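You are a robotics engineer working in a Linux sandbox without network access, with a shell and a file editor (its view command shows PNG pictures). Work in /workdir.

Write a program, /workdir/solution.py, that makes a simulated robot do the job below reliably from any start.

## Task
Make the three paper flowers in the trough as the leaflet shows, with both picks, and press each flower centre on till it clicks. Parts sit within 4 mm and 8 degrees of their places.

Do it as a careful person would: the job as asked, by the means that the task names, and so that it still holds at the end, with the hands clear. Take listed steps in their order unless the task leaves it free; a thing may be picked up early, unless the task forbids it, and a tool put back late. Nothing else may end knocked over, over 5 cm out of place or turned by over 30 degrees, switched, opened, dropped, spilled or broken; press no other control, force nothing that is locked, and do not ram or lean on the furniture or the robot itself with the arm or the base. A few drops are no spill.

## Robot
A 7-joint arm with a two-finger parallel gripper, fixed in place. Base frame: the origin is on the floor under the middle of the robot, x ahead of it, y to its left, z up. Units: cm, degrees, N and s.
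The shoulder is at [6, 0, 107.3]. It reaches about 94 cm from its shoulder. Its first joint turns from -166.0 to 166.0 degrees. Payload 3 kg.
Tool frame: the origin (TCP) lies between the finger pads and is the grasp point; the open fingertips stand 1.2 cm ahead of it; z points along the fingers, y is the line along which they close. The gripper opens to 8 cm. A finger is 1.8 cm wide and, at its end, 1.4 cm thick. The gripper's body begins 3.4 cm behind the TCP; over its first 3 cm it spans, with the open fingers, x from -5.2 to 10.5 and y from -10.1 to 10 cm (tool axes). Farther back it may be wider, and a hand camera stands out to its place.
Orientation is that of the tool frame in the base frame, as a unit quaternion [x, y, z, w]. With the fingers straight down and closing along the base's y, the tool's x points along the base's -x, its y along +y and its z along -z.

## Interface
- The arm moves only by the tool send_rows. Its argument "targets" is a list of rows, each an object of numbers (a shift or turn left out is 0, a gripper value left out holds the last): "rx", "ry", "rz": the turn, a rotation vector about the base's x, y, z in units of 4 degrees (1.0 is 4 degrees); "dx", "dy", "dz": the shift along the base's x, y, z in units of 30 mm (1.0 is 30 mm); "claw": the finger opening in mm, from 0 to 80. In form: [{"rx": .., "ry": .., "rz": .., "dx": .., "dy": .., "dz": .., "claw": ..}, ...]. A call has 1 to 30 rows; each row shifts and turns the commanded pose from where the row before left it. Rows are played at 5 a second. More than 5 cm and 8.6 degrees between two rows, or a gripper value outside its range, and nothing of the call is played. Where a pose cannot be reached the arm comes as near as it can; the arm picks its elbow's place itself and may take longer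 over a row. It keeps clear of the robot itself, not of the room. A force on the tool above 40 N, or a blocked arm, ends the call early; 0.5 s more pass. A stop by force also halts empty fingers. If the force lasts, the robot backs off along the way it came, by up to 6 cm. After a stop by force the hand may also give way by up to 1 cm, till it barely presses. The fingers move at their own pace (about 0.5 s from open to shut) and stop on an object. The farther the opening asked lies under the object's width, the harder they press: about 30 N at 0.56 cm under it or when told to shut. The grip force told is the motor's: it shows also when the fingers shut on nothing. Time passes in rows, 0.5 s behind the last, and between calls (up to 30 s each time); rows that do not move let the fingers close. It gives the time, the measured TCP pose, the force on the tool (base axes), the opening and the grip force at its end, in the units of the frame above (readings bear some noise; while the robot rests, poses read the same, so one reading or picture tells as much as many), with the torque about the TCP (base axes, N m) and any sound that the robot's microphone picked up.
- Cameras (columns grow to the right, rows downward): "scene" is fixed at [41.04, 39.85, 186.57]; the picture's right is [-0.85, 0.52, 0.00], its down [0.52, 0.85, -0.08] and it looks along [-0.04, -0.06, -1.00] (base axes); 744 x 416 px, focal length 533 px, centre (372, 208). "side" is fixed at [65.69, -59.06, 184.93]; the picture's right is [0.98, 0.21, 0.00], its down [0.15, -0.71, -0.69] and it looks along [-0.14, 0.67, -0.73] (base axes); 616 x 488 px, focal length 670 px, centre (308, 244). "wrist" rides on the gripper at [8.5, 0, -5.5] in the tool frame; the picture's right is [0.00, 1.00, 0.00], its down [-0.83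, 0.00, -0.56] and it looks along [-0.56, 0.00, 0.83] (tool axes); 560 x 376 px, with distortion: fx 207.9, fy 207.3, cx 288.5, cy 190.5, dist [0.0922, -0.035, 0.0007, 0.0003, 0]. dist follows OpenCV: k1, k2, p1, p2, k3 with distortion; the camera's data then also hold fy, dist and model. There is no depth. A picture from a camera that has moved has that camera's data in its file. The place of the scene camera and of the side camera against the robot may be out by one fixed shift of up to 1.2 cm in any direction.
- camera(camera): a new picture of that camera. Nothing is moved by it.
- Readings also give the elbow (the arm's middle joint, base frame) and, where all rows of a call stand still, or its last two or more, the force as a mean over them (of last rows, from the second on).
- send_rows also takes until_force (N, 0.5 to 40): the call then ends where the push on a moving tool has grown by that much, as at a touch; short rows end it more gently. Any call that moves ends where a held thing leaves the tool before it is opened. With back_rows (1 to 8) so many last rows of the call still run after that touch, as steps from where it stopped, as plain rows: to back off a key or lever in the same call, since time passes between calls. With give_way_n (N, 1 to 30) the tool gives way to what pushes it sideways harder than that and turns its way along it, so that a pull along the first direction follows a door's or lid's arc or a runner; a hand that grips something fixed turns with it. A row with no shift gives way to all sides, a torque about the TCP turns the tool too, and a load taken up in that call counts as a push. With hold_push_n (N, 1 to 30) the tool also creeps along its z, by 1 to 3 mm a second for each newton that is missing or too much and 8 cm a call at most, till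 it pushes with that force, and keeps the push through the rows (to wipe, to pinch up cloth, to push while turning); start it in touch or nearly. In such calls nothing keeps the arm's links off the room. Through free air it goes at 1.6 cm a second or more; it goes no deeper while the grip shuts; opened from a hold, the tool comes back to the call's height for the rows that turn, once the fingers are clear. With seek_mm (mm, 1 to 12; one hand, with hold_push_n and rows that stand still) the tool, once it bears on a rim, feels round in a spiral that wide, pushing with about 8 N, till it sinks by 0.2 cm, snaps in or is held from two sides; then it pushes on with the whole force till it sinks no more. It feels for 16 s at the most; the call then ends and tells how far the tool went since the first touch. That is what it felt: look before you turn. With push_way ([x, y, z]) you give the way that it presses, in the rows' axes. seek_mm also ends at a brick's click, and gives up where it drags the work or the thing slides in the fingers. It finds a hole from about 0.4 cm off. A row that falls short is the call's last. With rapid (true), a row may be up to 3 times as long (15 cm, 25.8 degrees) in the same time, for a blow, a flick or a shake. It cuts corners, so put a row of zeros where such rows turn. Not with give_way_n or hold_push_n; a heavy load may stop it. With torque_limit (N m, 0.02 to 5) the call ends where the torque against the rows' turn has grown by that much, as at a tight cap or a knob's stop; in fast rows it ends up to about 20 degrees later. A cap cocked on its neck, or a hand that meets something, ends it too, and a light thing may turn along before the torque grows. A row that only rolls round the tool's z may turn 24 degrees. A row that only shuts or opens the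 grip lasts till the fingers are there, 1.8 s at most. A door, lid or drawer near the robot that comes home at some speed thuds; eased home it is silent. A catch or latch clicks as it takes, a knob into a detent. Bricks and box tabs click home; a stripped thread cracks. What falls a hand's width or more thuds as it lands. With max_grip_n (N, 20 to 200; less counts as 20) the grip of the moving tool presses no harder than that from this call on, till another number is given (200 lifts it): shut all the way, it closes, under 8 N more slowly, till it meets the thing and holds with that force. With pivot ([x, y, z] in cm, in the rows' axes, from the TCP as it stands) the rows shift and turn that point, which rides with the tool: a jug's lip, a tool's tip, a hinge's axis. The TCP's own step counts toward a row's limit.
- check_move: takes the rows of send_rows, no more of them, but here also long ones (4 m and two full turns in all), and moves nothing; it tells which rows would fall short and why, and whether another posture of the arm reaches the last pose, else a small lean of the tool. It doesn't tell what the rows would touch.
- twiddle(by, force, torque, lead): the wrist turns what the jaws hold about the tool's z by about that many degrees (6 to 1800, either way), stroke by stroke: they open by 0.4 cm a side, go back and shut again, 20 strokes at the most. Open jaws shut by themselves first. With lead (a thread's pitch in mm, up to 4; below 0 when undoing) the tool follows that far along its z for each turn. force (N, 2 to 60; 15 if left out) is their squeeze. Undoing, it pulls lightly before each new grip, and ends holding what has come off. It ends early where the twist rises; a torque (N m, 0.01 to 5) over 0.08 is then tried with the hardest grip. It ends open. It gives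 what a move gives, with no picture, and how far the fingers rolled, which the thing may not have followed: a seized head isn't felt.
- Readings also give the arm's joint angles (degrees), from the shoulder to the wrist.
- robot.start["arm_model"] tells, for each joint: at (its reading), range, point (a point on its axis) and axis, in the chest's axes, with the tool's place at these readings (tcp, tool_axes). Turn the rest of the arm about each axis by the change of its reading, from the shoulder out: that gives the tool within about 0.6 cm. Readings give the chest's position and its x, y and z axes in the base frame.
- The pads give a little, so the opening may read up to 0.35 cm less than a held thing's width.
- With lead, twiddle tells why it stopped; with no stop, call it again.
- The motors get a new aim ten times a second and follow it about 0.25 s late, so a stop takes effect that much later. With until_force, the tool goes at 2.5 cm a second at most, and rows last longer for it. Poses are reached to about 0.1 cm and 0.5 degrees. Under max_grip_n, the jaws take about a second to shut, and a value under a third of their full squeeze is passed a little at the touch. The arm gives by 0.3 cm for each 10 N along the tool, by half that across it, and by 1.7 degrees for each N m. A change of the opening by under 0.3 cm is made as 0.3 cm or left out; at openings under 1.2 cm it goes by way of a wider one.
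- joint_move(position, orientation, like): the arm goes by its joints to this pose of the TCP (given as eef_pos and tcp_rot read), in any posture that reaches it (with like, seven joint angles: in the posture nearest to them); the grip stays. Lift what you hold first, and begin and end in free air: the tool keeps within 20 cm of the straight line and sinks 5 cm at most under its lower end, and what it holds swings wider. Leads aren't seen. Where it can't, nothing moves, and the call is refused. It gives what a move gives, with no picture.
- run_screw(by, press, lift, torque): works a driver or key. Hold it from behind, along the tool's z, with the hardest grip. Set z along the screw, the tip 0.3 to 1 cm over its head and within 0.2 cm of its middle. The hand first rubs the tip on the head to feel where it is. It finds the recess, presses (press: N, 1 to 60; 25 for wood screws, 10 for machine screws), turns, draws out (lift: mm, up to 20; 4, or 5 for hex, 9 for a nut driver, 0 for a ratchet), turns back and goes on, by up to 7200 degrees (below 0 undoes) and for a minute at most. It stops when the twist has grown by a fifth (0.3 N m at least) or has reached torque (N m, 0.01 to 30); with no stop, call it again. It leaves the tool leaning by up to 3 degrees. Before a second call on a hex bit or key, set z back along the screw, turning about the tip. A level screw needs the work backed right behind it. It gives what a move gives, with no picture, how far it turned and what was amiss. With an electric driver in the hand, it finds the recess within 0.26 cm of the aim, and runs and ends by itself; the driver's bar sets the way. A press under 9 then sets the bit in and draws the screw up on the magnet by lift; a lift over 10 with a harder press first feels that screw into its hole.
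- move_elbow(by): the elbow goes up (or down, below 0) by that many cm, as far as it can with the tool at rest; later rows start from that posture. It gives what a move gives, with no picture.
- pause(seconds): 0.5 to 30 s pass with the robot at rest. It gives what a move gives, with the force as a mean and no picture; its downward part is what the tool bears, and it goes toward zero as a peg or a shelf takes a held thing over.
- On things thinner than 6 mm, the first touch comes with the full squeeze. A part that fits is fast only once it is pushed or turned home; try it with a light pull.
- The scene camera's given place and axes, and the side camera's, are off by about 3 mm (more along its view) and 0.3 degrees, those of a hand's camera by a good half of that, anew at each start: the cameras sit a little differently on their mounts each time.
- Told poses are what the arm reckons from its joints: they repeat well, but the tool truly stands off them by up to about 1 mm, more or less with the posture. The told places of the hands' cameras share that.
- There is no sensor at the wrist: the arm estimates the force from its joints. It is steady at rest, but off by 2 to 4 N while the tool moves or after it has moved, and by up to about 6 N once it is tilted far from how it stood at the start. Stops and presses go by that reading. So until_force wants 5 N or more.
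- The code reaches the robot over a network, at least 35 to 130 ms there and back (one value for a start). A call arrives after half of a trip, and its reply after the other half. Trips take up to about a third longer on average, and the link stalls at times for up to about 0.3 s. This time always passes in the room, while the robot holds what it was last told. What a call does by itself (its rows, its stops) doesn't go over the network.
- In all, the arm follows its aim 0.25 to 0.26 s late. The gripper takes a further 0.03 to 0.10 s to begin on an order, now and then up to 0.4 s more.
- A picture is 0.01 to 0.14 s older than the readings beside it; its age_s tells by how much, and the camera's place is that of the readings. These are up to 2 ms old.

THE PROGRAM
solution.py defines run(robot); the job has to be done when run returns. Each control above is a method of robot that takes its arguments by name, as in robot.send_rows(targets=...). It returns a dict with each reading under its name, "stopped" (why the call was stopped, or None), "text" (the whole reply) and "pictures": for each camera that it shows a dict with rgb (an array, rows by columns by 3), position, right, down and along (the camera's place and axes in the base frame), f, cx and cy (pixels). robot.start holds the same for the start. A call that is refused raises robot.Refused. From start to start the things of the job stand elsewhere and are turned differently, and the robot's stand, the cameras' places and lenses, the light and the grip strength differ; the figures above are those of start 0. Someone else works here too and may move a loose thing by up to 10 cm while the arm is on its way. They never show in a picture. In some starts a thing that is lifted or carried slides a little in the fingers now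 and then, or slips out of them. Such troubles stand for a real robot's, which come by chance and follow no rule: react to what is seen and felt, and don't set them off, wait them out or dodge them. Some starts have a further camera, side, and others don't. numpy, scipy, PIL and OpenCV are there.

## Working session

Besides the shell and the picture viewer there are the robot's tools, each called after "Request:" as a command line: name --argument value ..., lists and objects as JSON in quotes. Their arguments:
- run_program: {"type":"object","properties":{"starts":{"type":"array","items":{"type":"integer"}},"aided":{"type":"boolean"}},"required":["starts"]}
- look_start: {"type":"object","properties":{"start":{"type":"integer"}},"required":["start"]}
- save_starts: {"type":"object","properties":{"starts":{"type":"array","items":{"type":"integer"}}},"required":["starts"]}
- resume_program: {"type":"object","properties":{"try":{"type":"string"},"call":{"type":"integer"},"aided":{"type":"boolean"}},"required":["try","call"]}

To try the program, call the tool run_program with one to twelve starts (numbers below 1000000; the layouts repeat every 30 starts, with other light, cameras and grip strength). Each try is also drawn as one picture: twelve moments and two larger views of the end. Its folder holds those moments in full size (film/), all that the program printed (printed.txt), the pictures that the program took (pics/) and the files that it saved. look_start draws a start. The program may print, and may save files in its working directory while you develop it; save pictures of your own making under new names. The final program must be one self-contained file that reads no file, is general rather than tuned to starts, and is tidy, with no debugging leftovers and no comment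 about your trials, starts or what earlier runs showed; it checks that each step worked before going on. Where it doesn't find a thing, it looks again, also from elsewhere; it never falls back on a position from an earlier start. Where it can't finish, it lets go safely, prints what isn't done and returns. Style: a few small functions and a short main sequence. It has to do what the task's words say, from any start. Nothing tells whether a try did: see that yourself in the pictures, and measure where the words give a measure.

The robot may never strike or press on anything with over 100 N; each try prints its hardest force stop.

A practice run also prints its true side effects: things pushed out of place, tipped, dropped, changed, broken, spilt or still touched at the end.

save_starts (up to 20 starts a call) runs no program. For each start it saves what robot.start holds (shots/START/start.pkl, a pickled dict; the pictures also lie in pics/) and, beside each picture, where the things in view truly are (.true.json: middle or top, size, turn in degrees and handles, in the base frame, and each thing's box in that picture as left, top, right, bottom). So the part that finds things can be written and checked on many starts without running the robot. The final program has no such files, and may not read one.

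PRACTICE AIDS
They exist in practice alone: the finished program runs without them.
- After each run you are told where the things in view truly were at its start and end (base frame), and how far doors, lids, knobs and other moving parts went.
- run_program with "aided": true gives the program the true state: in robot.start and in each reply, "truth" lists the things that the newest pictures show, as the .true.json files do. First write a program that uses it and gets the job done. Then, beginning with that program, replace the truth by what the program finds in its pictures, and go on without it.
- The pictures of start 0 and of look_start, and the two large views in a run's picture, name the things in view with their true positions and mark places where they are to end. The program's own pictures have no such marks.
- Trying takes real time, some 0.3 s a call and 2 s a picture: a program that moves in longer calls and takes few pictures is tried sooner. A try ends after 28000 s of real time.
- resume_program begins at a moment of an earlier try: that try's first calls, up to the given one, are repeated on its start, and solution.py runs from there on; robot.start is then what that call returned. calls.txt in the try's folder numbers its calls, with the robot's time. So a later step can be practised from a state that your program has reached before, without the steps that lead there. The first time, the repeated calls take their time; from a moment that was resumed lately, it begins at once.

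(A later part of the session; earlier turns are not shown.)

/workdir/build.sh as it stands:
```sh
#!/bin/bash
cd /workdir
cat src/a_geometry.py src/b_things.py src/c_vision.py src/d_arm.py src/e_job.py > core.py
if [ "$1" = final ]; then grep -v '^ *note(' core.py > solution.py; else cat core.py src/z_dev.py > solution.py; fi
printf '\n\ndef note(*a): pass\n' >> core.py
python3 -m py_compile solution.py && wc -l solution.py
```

View /workdir/tmp/s.png

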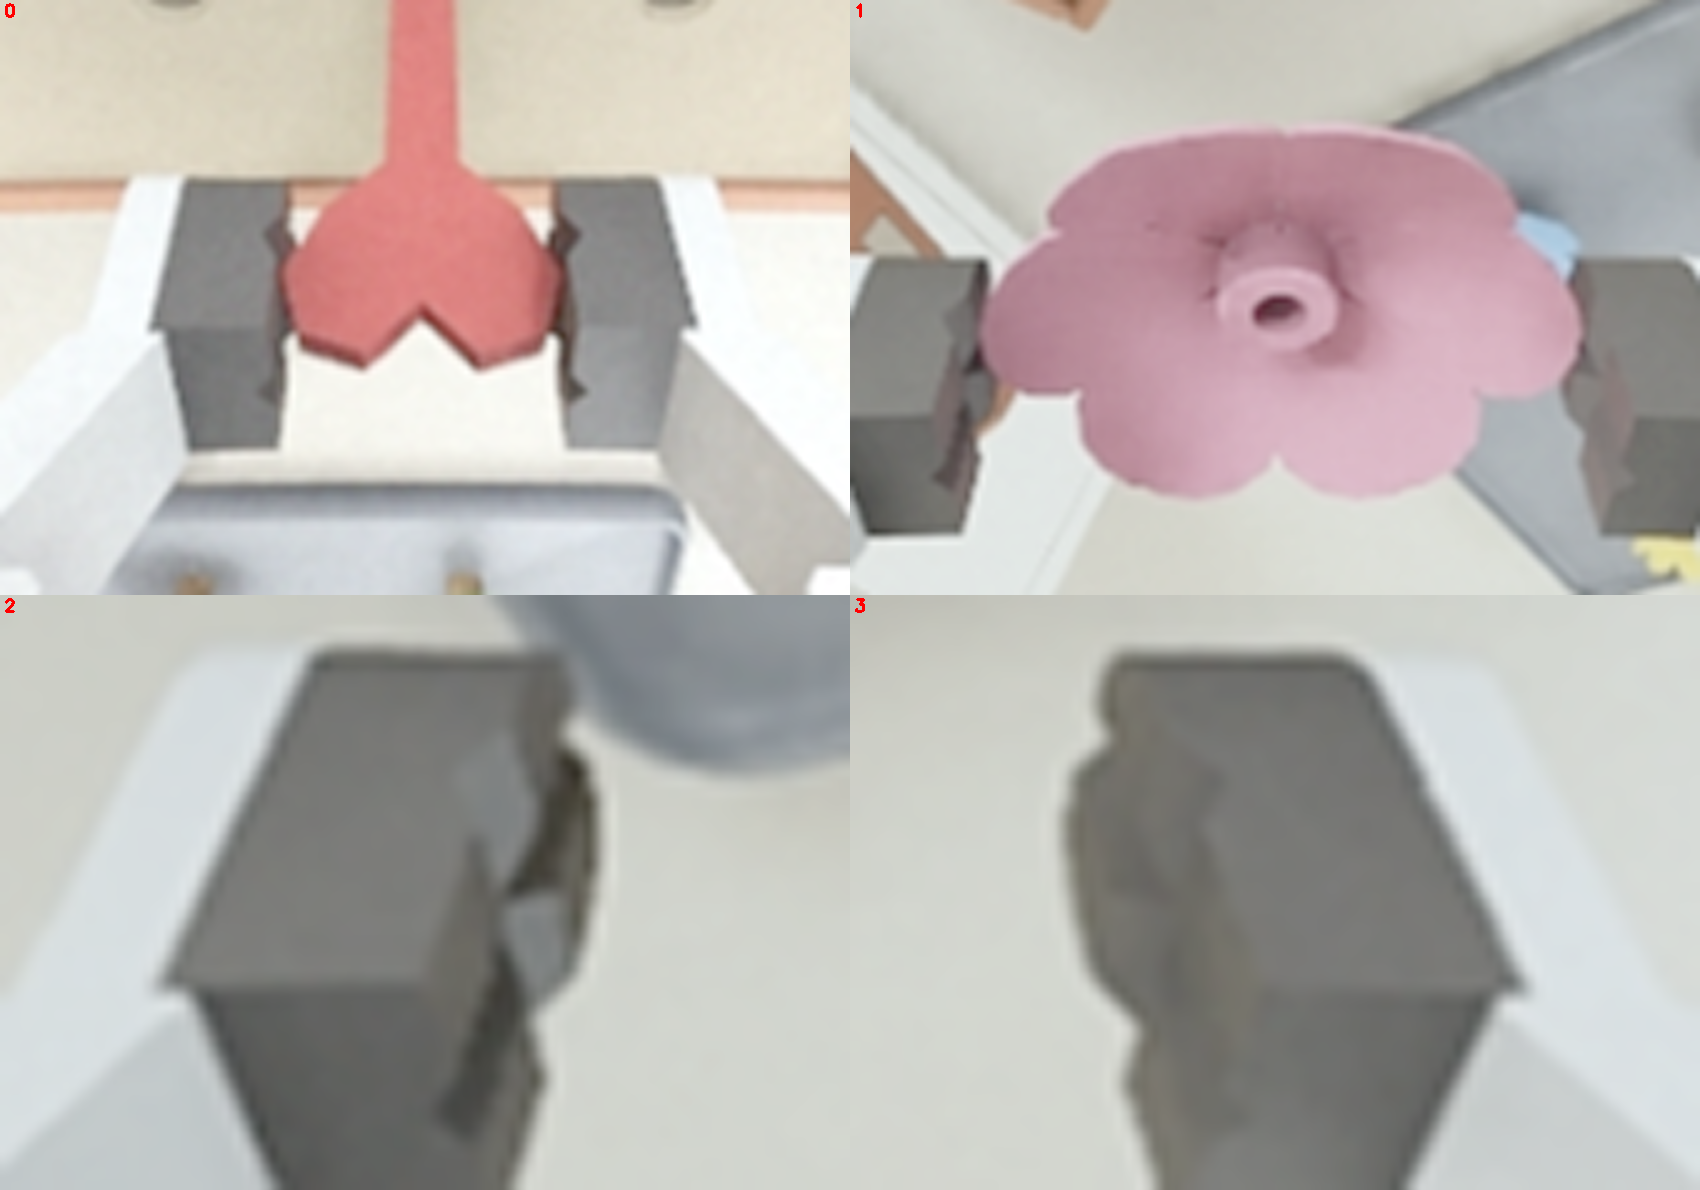

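```bash
cd /workdir && ./build.sh && wc -l src/*.py solution.py && cat src/a_geometry.py src/b_things.py
```

```text
950 solution.py
   60 src/a_geometry.py
  150 src/b_things.py
  210 src/c_vision.py
  102 src/d_arm.py
  366 src/e_job.py
   62 src/z_dev.py
  950 solution.py
 1900 total
"""Makes the three paper flowers and sets both picks, as the leaflet shows.

Every thing has a small model of convex pieces. Its pose is found by fitting the model's outline to
the wrist camera's pictures: on the table, in the hand and in its place. Units are cm and degrees.
"""
import copy
import itertools

import cv2
import numpy as np
from numpy.linalg import inv, norm
from scipy.spatial.transform import Rotation

TABLE, TRAY_FLOOR, PEG_TOP, OVER_ALL = 75.0, 75.5, 76.3, 90.5
SHOULDER = np.array([6.0, 0.0, 107.3])


class Trouble(Exception):
    """A step did not work out."""


# ---------------------------------------------------------------- poses (4 x 4 matrices)

def shift(x=0.0, y=0.0, z=0.0):
    pose = np.eye(4)
    pose[:3, 3] = x, y, z
    return pose


def turn(x=0.0, y=0.0, z=0.0):
    pose = np.eye(4)
    pose[:3, :3] = Rotation.from_rotvec([x, y, z], degrees=True).as_matrix()
    return pose


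def turn_of(pose):
    return Rotation.from_matrix(pose[:3, :3]).as_rotvec(degrees=True)


def carry(pose, points):
    return np.asarray(points) @ pose[:3, :3].T + pose[:3, 3]


def placed_at(pose, position):
    return shift(*(position - pose[:3, 3])) @ pose


def bearing(vector):
    return np.degrees(np.arctan2(vector[1], vector[0]))


def tilt_of(pose):
    return np.degrees(np.arccos(np.clip(pose[2, 2], -1, 1)))


def hand_at(position, heading, lean=0.0):
    """Fingers down, the camera looking along the heading, the fingers tipped that way by lean."""
    return shift(*position) @ turn(z=heading) @ turn(y=180 - lean)


# ---------------------------------------------------------------- shapes (lists of convex pieces)

def box(xs, ys, zs):
    return np.array([(x, y, z) for x in xs for y in ys for z in zs], float)


def lathe(*profile):
    a = np.linspace(0, 2 * np.pi, 24, endpoint=False)
    return np.vstack([np.c_[r * np.cos(a), r * np.sin(a), np.full(len(a), z)] for r, z in profile])


def spun(piece, count):
    return [carry(turn(z=360 * k / count), piece) for k in range(count)]


def bounds(pieces):
    return np.array([box(*zip(piece.min(0), piece.max(0))) for piece in pieces])


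def pick_shape(*lobes):
    heads = [np.array([(x, y, z) for x, z in lobe for y in (-0.15, 0.15)]) for lobe in lobes]
    return [box((-0.45, 0.45), (-0.15, 0.15), (0, 4))] + [piece for head in heads for piece in spun(head, 2)]


def stem_shape(length):
    return [lathe((0.45, 0), (0.45, 4)), lathe((0.35, 4), (0.35, length - 2.4)),
            lathe((0.24, length - 2.4), (0.24, length - 0.18), (0.12, length))]


def leaf_shape():
    rib = (0.6, 0.2, 0.33), (1.07, 0.7, 0.46), (1.85, 0.75, 0.68), (2.83, 0, 0.95)
    blade = np.vstack([box((x,), (-y, y), (z - 0.1, z)) for x, y, z in rib])
    return [lathe((0.7, 0), (0.7, 0.9))] + spun(blade, 2)


def ring_shape(petals, radius, height, tip_length, half_width):
    a = np.linspace(-np.pi / 2, np.pi / 2, 11)
    x, y = np.r_[radius - tip_length * (1 - np.cos(a)), 0.5, 0.5], np.r_[half_width * np.sin(a), -0.3, 0.3]
    z = 0.1 + (height - 0.1) * ((np.hypot(x, y) - 0.5) / (radius - 0.5)) ** 1.4
    return [lathe((0.6, 0), (0.6, 0.8))] + spun(np.r_[np.c_[x, y, z], np.c_[x, y, z - 0.06]], petals)


def hand_shape(gap):
    """Both fingers, the hand's body, the camera with its stalk, and the wrist, in the tool frame."""
    y = gap / 2
    tip = box((-0.92, 0.92), (y, y + 1.4), (-0.7, 1.15))
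    link = np.r_[box((-0.92, 0.92), (y + 0.8, y + 1.9), (-0.5,)), box((-1.2, 1.2), (y + 0.8, y + 2.9), (-3.4,))]
    return spun(tip, 2) + spun(link, 2) + [
        box((-2.3, 2.3), (-10.2, 10.2), (-3.4, -5)), box((-3.3, 3.3), (-10.2, 10.2), (-5, -12)),
        box((-5.3, 0), (-4.5, 4.5), (-3.6, -12)), box((7.2, 11.6), (-2.3, 2.3), (-4.6, -9.5)),
        box((0, 11), (-2, 2), (-6.2, -12)), box((-6.5, 6.5), (-6.5, 6.5), (-11, -30))]


# Hue with its tolerance, and the ranges of saturation and brightness, with the table taken as white.
COLOURS = {
    'red': (0, 9, .4, .8, .35, 1.15), 'teal': (186, 12, .3, .75, .3, 1.15), 'green': (100, 9, .28, .65, .3, 1.1),
    'light green': (84, 9, .3, .65, .5, 1.25), 'dark green': (135, 16, .22, .65, .15, .65),
    'light brown': (22, 7, .3, .62, .35, .9), 'pink': (331, 14, .18, .55, .55, 1.35),
    'yellow': (50, 7, .36, .8, .5, 1.35), 'blue': (211, 8, .3, .65, .5, 1.4), 'white': (230, 999, 0, .06, .8, 1.4),
    'orange': (28, 7, .5, .85, .5, 1.3), 'purple': (265, 10, .3, .65, .3, 1.15), 'brown': (15, 8, .24, .55, .15, .68),
    'cream': (50, 14, .07, .24, .55, 1.35), 'clay': (18, 6, .27, .62, .55, 1.2), 'soil': (40, 7, .11, .26, .6, 1.1),
    'dark': (0, 999, 0, 1, 0, .5), 'wood': (36, 6, .26, .55, .45, 1.1), 'slate': (223, 18, .11, .28, .4, .95),
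    'print': (0, 999, .24, .8, .4, 1.1)}


class Thing:
    """Something on the table. Its pose is kept relative to its host, once it sits in or on one."""

    def __init__(self, name, colours, pieces, turns, solid=None, marks=None):
        self.name, self.colours, self.pieces, self.turns, self.marks = name, colours, pieces, turns, marks
        self.solid = bounds(solid or pieces)
        corners = np.vstack(pieces)
        self.middle, self.size = (corners.min(0) + corners.max(0)) / 2, np.ptp(corners, axis=0)
        self.host = self.local = None

    @property
    def pose(self):
        return self.host.pose @ self.local if self.host else self.local

    def put(self, pose, host=None):
        self.host, self.local = host, inv(host.pose) @ pose if host else pose

    def spins(self):
        """The turns about its axis that leave it looking the same (a round thing has turns = 0)."""
        return [turn(z=angle) for angle in np.arange(0, 360, 360 / (self.turns or 24))]


class Part(Thing):
    """A piece of the kit: where it goes (seat, in its base's frame) and how the jaws take it."""

    def __init__(self, kind, colour, pieces, turns, base, seat, depth, grip_height, width, grip_turn=0):
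        super().__init__(f'{colour} {kind}', [colour], pieces, turns)
        self.kind, self.base, self.seat, self.depth = kind, base, seat, depth
        self.grip, self.width = shift(z=grip_height) @ turn(z=grip_turn), width
        if colour == 'cream':
            self.colours += ['white']


def make_trough():
    holes = [lathe((0.44, 4.47)) + (x, 0.6, 0) for x in (-7.5, 0, 7.5)]
    slots = [box((x - 0.47, x + 0.47), (-2.16, -1.84), (4.47,)) for x in (-3.75, 3.75)]
    body = box((-11.62, 11.62), (-3.94, 3.94), (0, 4.83))
    return Thing('trough', ['clay', 'soil'], [body], 1, marks=holes + slots)


def make_tray():
    rims = spun(box((12.8, 13.5), (-15.5, 15.5), (0, 1)), 2) + spun(box((-13.5, 13.5), (14.8, 15.5), (0, 1)), 2)
    return Thing('tray', ['slate'], [box((-13.4, 13.4), (-15.4, 15.4), (0, 1))], 2, solid=rims)


def make_racks():
    """The two racks, in their tray's frame, and the places where a stem or a pick can stand in them."""
    racks = Thing('racks', ['wood'], [box((-7.5, 11.5), (-10.5, -7.5), (0.5, 2.5)),
                                      box((-4.25, 8.75), (-1.3, 1.3), (0.5, 1.9))], 1)
    racks.places = {'stem': [shift(x, -9, 0.5) for x in (-4.5, 2, 8.5)], 'pick': [shift(x, 0, 0.5) for x in (-1.5, 6)]}
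    return racks


def make_leaflet():
    """It is found by its large coloured panel. Its y axis runs up the sheet."""
    panel, sheet = box((0.8, 19), (2.2, 8.4), (0,)), box((-21, 21), (0, 31), (-4, 0))
    return Thing('leaflet', ['print'], [panel], 1, solid=[sheet])


def make_parts(trough):
    """The leaflet's steps, in its order."""
    heart = pick_shape([(0, 3.4), (.45, 3.74), (.99, 4.27), (1.28, 4.94), (1.09, 5.53), (.52, 5.72), (0, 5.22)])
    butterfly = pick_shape([(0, 4), (.91, 4.49), (1.4, 5.17), (1.13, 5.8), (0, 4.94)],
                           [(0, 3.7), (.86, 3.43), (1.19, 3.75), (.91, 4.49), (0, 4.5)])
    parts = [Part('pick', 'red', heart, 2, trough, shift(-3.75, -2, 2.1), 2.5, 5.5, 2.6),
             Part('pick', 'teal', butterfly, 2, trough, shift(3.75, -2, 2.1), 2.5, 5.5, 2.8)]
    stems = [Part('stem', colour, stem_shape(length), 0, trough, shift(x, 0.6, 2.1), 2.5, length - 2.4, 0.7)
             for colour, x, length in (('light green', -7.5, 8.8), ('dark green', 0, 11.8), ('light brown', 7.5, 10.3))]
    parts += sorted(stems, key=lambda stem: -stem.size[2])
    parts += [Part('leaves', 'green', leaf_shape(), 2, stem, shift(z=4) @ turn(z=20), stem.size[2] - 4, 1.3, 1.4, 90)
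              for stem in stems]
    large = ('pink', 6, 5.5, .85, 1.18), ('yellow', 10, 5.5, .81, .69), ('blue', 5, 5.3, .82, 1.31)
    small = ('white', 6, 3.6, .54, .79), ('orange', 8, 3.6, .57, .62), ('purple', 5, 3.5, .57, .89)
    for rings, radius, height, depth in (large, 2.8, 1.16, 2.4), (small, 2.0, 1.05, 1.6):
        for stem, (colour, petals, squeeze, *outline) in zip(stems, rings):
            width = radius * (2 if petals % 2 == 0 else 1.91)
            ring = Part('ring', colour, ring_shape(petals, radius, height, *outline), petals, stem,
                        shift(z=stem.size[2] - depth), depth, 1.7, width)
            ring.grip, ring.squeeze = shift(x=radius - width / 2) @ ring.grip, squeeze
            parts.append(ring)
    dome = [lathe((0.8, 0), (0.8, 1.25), (0.72, 1.41), (0.4, 1.53), (0, 1.6))]
    return parts + [Part('centre', colour, dome, 0, stem, shift(z=stem.size[2] - 0.8), 0.8, 1.5, 1.6)
                    for stem, colour in zip(stems, ('yellow', 'brown', 'cream'))]
```

```bash
cd /workdir && cat src/c_vision.py src/d_arm.py
```

```text
# ---------------------------------------------------------------- seeing

MOUNT = shift(8.5, 0, -5.47) @ turn(y=-34) @ turn(z=90)


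def sample(image, uv):
    uv = np.float32(uv)
    return cv2.remap(np.float32(image), uv[..., 0], uv[..., 1], cv2.INTER_LINEAR, borderMode=cv2.BORDER_REPLICATE)


def grown(mask, pixels):
    return cv2.dilate(np.uint8(mask), cv2.getStructuringElement(cv2.MORPH_ELLIPSE, (2 * pixels + 1,) * 2)) > 0


def filled(polygons, size):
    mask = np.zeros(size, np.uint8)
    for uv in polygons:
        cv2.fillConvexPoly(mask, np.int32(cv2.convexHull(np.float32(uv)) * 16), 1, shift=4)
    return mask > 0


class View:
    """A wrist picture, straightened and colour-balanced, with the poses of the camera and the tool."""

    def __init__(self, picture, gap, mount_error):
        told = shift(*picture['position'])
        told[:3, :3] = np.transpose([picture['right'], picture['down'], picture['along']])
        self.tool = told @ inv(MOUNT)
        self.camera = self.tool @ shift(*mount_error) @ MOUNT
        self.lens = np.array([[picture['f'], 0, picture['cx']], [0, picture['fy'], picture['cy']], [0, 0, 1]])
        self.size = picture['rgb'].shape[:2]
        maps = cv2.initUndistortRectifyMap(self.lens, np.array(picture['dist']), None, self.lens, self.size[::-1], 5)
        rgb = cv2.remap(np.float32(picture['rgb']), *maps, cv2.INTER_CUBIC).clip(1)
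        self.hidden = grown(rgb.max(2) <= 1, 3) | grown(self.silhouette(hand_shape(gap)[:5], self.tool), 2)
        grey = rgb[(rgb.min(2) > 0.78 * rgb.max(2)) & (rgb.max(2) < 252) & ~self.hidden]
        self.rgb = rgb / np.median(grey[grey[:, 1] >= np.percentile(grey[:, 1], 65)], axis=0)
        self.hsv = cv2.cvtColor(cv2.GaussianBlur(self.rgb, (0, 0), 0.7), cv2.COLOR_RGB2HSV)
        self.likenesses = {}

    def from_tool(self):
        """The same picture, for measuring in the tool frame."""
        view = copy.copy(self)
        view.camera = inv(self.tool) @ self.camera
        return view

    def hiding(self, mask):
        view = copy.copy(self)
        view.hidden = self.hidden | grown(mask, 2)
        return view

    def project(self, points):
        p = carry(inv(self.camera), points)
        return (p[..., :2] / np.maximum(p[..., 2:], 1)) @ self.lens[:2, :2] + self.lens[:2, 2]

    def at_height(self, uv, z):
        ray = self.camera[:3, :3] @ inv(self.lens) @ [*uv, 1]
        return self.camera[:3, 3] + ray * (z - self.camera[2, 3]) / min(ray[2], -0.05)

    def scale(self, point):
        """Pixels for each cm at that point."""
        return self.lens[0, 0] / max(carry(inv(self.camera), point)[2], 4)

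    def silhouette(self, pieces, pose):
        return filled([self.project(carry(pose, piece)) for piece in pieces], self.size)

    def likeness(self, colours):
        """How well each pixel matches one of these colours, from 0 to 1."""
        for colour in set(colours) - set(self.likenesses):
            hue, tolerance, s0, s1, v0, v1 = COLOURS[colour]
            h, s, v = cv2.split(self.hsv)
            off = [((h - hue + 180) % 360 - 180) / tolerance, (s - s.clip(s0, s1)) / (0.012 + 0.16 * s0),
                   (v - v.clip(v0, v1)) / 0.1]
            self.likenesses[colour] = np.exp(-np.square(off).sum(0) / 2)
        return np.max([self.likenesses[colour] for colour in colours], axis=0)


def outline(view, pieces, pose, above):
    """Points along the visible outline, in the base frame, with their outward normals in the picture."""
    points, normals = [], []
    for piece in pieces:
        corners = carry(pose, piece)
        uv = view.project(corners)
        a = cv2.convexHull(np.float32(uv), returnPoints=False)[:, 0]
        b = np.roll(a, -1)
        length = norm(uv[b] - uv[a], axis=1) + 1e-9
        steps = np.interp(np.arange(0, length.sum(), 2), np.r_[0, length.cumsum()], np.arange(len(a) + 1))
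        k = steps.astype(int) % len(a)
        points.append(corners[a[k]] + (steps % 1)[:, None] * (corners[b[k]] - corners[a[k]]))
        normals.append((uv[b] - uv[a])[k, ::-1] * [1, -1] / length[k, None])
    points, normals = np.vstack(points), np.vstack(normals)
    uv = view.project(points)[None]
    covered = sample(view.silhouette(pieces, pose), uv + 2 * normals)[0] + 9 * sample(view.hidden, uv)[0]
    free = (covered < 0.5) & (carry(inv(pose), points)[:, 2] > above)
    return points[free], normals[free]


def find_edges(view, colours, uv, normals, reach):
    """How far along each normal the thing's colour ends, in pixels, and how clear that edge is."""
    t = np.arange(-reach - 2.5, reach + 2.6, 0.5)
    at = uv[:, None] + normals[:, None] * t[:, None]
    aside = 0.8 * normals[:, None, ::-1] * [1, -1]
    rgb = sum(sample(view.rgb, at + k * aside) for k in (-1, 0, 1)) / 3
    step = norm(rgb[:, 4:] - rgb[:, :-4], axis=2)[:, 2:-2]
    like = sample(view.likeness(colours), at)
    worth = (step * like[:, :-8] * (1 - 0.7 * like[:, 8:]))[:, 1:-1] * (1 - 0.5 * (t[5:-5] / reach) ** 2)
    worth *= (step[:, 1:-1] >= step[:, :-2]) & (step[:, 1:-1] >= step[:, 2:])
    i, k = np.arange(len(uv)), worth.argmax(1)
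    a, b, c = step[i, k], step[i, k + 1], step[i, k + 2]
    return t[5:-5][k] + np.clip((c - a) / (8 * b - 4 * a - 4 * c + 1e-9), -0.5, 0.5), np.minimum(worth[i, k] / 0.05, 1)


def fit(thing, pose, views, spread, frame=None, above=-9, reaches=(5, 3, 2, 1.5)):
    """Moves the pose till its outline lies on the edges seen; gives it and the share of the outline that does.

    spread is how far the pose may be off along and about the axes of frame. What lies lower on the thing
    than above is not used. A seventh unknown takes up how much blur widens the outline.
    """
    frame = shift(*pose[:3, 3]) if frame is None else frame
    stiffness = np.diag(1 / np.r_[spread[:3], np.radians(spread[3:]), 0.25] ** 2)
    layers = [(thing.pieces, thing.colours)] + ([(thing.marks, ['dark'])] if thing.marks else [])
    change, moved = np.zeros(7), pose
    for reach in reaches:
        slopes, misses, clear = [np.zeros((0, 7))], [[]], [[]]
        for view, (pieces, colours) in itertools.product(views, layers):
            points, normals = outline(view, pieces, moved, above)
            if len(points):
                miss, clearness = find_edges(view, colours, view.project(points), normals, reach)
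                p = carry(inv(view.camera), points)
                pull = np.c_[normals, -(normals * p[:, :2]).sum(1) / p[:, 2]] * view.lens[0, 0] / p[:, 2:]
                pull = pull @ view.camera[:3, :3].T @ frame[:3, :3]
                slopes.append(np.c_[pull, np.cross(carry(inv(frame), points) - change[:3], pull), np.ones(len(p))])
                misses.append(miss - change[6])
                clear.append(clearness)
        slopes, misses, clear = map(np.concatenate, (slopes, misses, clear))
        step = np.zeros(7)
        for softness in reach, reach / 2, reach / 3:
            weighted = slopes.T * clear / (1 + ((misses - slopes @ step) / softness) ** 2) ** 2
            step = np.linalg.solve(weighted @ slopes + stiffness, weighted @ misses - stiffness @ change)
        change += step
        moved = frame @ shift(*change[:3]) @ turn(*np.degrees(change[3:6])) @ inv(frame) @ pose
    return moved, np.sum(clear * (abs(misses - slopes @ step) < 1)) / max(len(clear), 10)


def slide(view, thing, pose, radius, ignore=False):
    """Shifts the pose sideways to where its silhouette best covers the thing's colour; gives a score too."""
    middle = carry(pose, thing.middle)
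    polygons = [view.project(carry(pose, piece)) for piece in thing.pieces]
    band, reach = int(np.clip(0.6 * view.scale(middle), 3, 8)), int(radius * view.scale(middle)) + 1
    corner = np.floor(np.vstack(polygons).min(0)) - band - 1
    size = np.int32(np.vstack(polygons).max(0) - corner) + band + 2
    if size.max() > 900:
        return 0.0, pose
    inside = filled([uv - corner for uv in polygons], size[::-1])
    around = grown(inside, band) & ~grown(inside, 1)
    like = np.float32(np.where(view.hidden | ignore, 0.2, view.likeness(thing.colours)))
    window = cv2.warpAffine(like, np.c_[np.eye(2), reach - corner], size + 2 * reach, borderValue=0.2)
    scores = cv2.matchTemplate(window, np.float32(inside / max(inside.sum(), 1) - around / around.sum()), cv2.TM_CCORR)
    _, score, _, best = cv2.minMaxLoc(scores)
    return score, shift(*(view.at_height(view.project(middle) + best - reach, middle[2]) - middle)) @ pose


def merit(view, thing, pose, share, ignore=False):
    """How well the thing matches at this pose, by its edges, its colour and its dark marks: 0 to 1."""
    score = share * slide(view, thing, pose, 0, ignore)[0]
    if thing.marks:
        spots = view.project(carry(pose, [mark.mean(0) for mark in thing.marks]))
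        score *= np.clip(1.4 - 1.2 * sample(view.hsv[..., 2], spots[None]).mean(), 0.1, 1)
    return score


def find(view, thing, rests, near, radius, spread, ignore=False):
    """The best match within radius of near, for the thing resting in one of these ways: (merit, pose)."""
    height = np.mean([carry(rest, thing.middle)[2] for rest in rests])
    blur = max(np.sort(thing.size)[1] * view.scale([*near[:2], height]) / 3, 1.5)
    like = np.float32(view.likeness(thing.colours) * ~(view.hidden | ignore))
    blobs = cv2.GaussianBlur(like, (0, 0), blur) - 0.7 * cv2.GaussianBlur(like, (0, 0), 2.5 * blur)
    peaks = np.argwhere((blobs == cv2.dilate(blobs, np.ones((int(3 * blur),) * 2))) & (blobs > 0.03))
    spots = [view.at_height((u, v), height) for v, u in sorted(peaks, key=lambda peak: -blobs[tuple(peak)])]
    matches = []
    for spot in [spot for spot in spots if norm(spot[:2] - near[:2]) < radius][:8]:
        for reach in thing.size.max() / 2, thing.size.max() / 5:
            poses = [shift(*(spot - carry(rest, thing.middle))[:2]) @ rest for rest in rests]
            tries = sorted((slide(view, thing, pose, reach, ignore) for pose in poses), key=lambda t: -t[0])
            spot = carry(tries[0][1], thing.middle)
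        matches += tries[:2]
    results = [(0.0, None)]
    for _, pose in sorted(matches, key=lambda match: -match[0])[:6]:
        pose, share = fit(thing, pose, [view], spread, reaches=(8, 5, 3, 2, 1.5))
        results.append((merit(view, thing, pose, share, ignore), pose))
    return max(results, key=lambda result: result[0])


def find_trays(view):
    """The poses of the slate-coloured rectangles of a tray's size."""
    mask = cv2.morphologyEx(np.uint8((view.likeness(['slate']) > 0.4) & ~view.hidden), cv2.MORPH_OPEN, np.ones((3, 3)))
    borders = cv2.findContours(mask, cv2.RETR_EXTERNAL, cv2.CHAIN_APPROX_SIMPLE)[0]
    boxes = [cv2.minAreaRect(np.float32([view.at_height(uv, TABLE + 0.9)[:2] for uv in border[:, 0]]))
             for border in borders if cv2.contourArea(border) > 900]
    return [shift(*middle, TABLE) @ turn(z=angle + 90 * (sides[0] > sides[1]))
            for middle, sides, angle in boxes if np.allclose(sorted(sides), (27, 31), atol=1.2)]


def mount_error(view, gap):
    """How far the camera sits off its told place, from where it sees the dark fingertips."""
    tips = Thing('fingertips', ['dark'], spun(box((-0.96, 0.96), (gap / 2, gap / 2 + 0.88), (-0.46, 0.9)), 2), 2)
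    view.hidden = view.silhouette([box((-0.9, 0.9), (-gap / 2 - 0.1, gap / 2 + 0.1), (-0.4, 0.85))], view.tool)
    pose, share = fit(tips, view.tool, [view], (0.3,) * 3 + (0.01,) * 3, view.tool, reaches=(10, 7, 5, 3, 2, 1.5))
    return -(inv(view.tool) @ pose)[:3, 3], share


# ---------------------------------------------------------------- moving

def raised(pose, height):
    return shift(z=height) @ pose


def heading_of(pose):
    """Where the hand's camera looks, unwrapped into the range that the wrist can turn through."""
    away = bearing(pose[:3, 3] - SHOULDER)
    return away + (bearing(pose[:3, 1]) - 90 - away + 140) % 360 - 140


def path(start, end, step=3.0):
    """Poses that ease from start to end, turning the way that the wrist allows."""
    swing, way = heading_of(end) - heading_of(start), end[:3, 3] - start[:3, 3]
    rest = turn_of(end @ inv(turn(z=swing) @ start))
    count = int(max(norm(way) / step, (abs(swing) + norm(rest)) / 5)) + 1
    return [placed_at(turn(*(t * rest)) @ turn(z=t * swing) @ start, start[:3, 3] + t * way)
            for t in (1 - np.cos(np.linspace(0, np.pi, count + 1)[1:])) / 2]


def strain(pose):
    """How awkward the arm finds a pose: under 1 is easy, over 10 is out of its range."""
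    away, along = pose[:3, 3] - SHOULDER, pose[:3, 2]
    outward = away * [1, 1, 0] - along * (away[:2] @ along[:2])
    stretch = norm(away - 20.7 * along - 8.8 * outward / norm(outward))
    lean = 180 - tilt_of(pose)
    twist = abs(heading_of(pose) - bearing(away) - 40) + min(lean, 25)
    return twist / 200 + 0.5 * max(twist - 115, 0) + 5 * max(stretch - 69, 0) + 0.04 * lean


def clearance(boxes, others):
    """The least gap between two sets of boxes, each given by its eight corners (below 0 where they overlap)."""
    def gaps(first, second):
        axes = first[:, [4, 2, 1]] - first[:, :1]
        axes /= norm(axes, axis=2, keepdims=True)
        own, other = np.einsum('iak,ick->iac', axes, first), np.einsum('iak,jck->ijac', axes, second)
        return np.maximum(other.min(3) - own.max(2)[:, None], own.min(2)[:, None] - other.max(3)).max(2)
    return np.maximum(gaps(boxes, others), gaps(others, boxes).T).min()


class Arm:
    """Moves the robot. aim is the pose last commanded, pose the one measured."""

    def __init__(self, robot):
        self.robot, self.mount_error = robot, np.zeros(3)
        self.take(robot.start, True)

    def take(self, reply, stopped):
        self.reply, self.gap = reply, reply['finger_gap']
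        self.pose = shift(*reply['eef_pos'])
        self.pose[:3, :3] = Rotation.from_quat(reply['tcp_rot']).as_matrix()
        if stopped:
            self.aim = self.pose

    def play(self, poses, gap=None, **options):
        """Sends rows through these poses; tells whether all were played."""
        for first in range(0, len(poses), 30):
            rows = []
            for pose in poses[first:first + 30]:
                steps = np.r_[(pose - self.aim)[:3, 3] / 3, turn_of(pose @ inv(self.aim)) / 4]
                rows.append(dict(zip(('dx', 'dy', 'dz', 'rx', 'ry', 'rz'), steps.tolist())))
                self.aim = pose
            if gap is not None:
                rows[0]['claw'] = float(np.clip(10 * gap, 0, 80))
            reply = self.robot.send_rows(targets=rows, **options)
            self.take(reply, reply['stopped'])
            note('rows', self, len(rows), gap, options)
            if reply['stopped']:
                return False
        return True

    def go(self, pose, gap=None, step=3.0, **options):
        """Moves through free air."""
        for _ in range(4):
            played = self.play(path(self.aim, pose, step), gap, **options)
            if played and norm((self.pose - pose)[:3, 3]) < 0.6:
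                return
            if not played and 'left the tool' not in self.reply['stopped']:
                raise Trouble('the hand met something')
            self.aim = self.pose
        raise Trouble('a pose is out of reach')

    def settle(self, pose):
        """Spirals in on a nearby pose, which frees the joints' friction and lands closer than a straight move."""
        spiral = [shift(*(0.025 * k * np.array([np.cos(2.1 * k), np.sin(2.1 * k)]))) @ pose for k in range(8, -1, -1)]
        self.play(path(self.aim, pose)[:-1] + spiral)

    def jaws(self, gap, force=20):
        self.play([self.aim], gap, max_grip_n=force)

    def swing_to(self, pose):
        away = bearing(pose[:3, 3] - SHOULDER)
        self.take(self.robot.joint_move(position=pose[:3, 3].tolist(), like=[away, -30, 0, 140, 0, 65, away],
                                        orientation=Rotation.from_matrix(pose[:3, :3]).as_quat().tolist()), True)

    def look(self):
        view = View(self.robot.camera(camera='wrist')['pictures']['wrist'], self.gap, self.mount_error)
        note('look', view)
        return view
```

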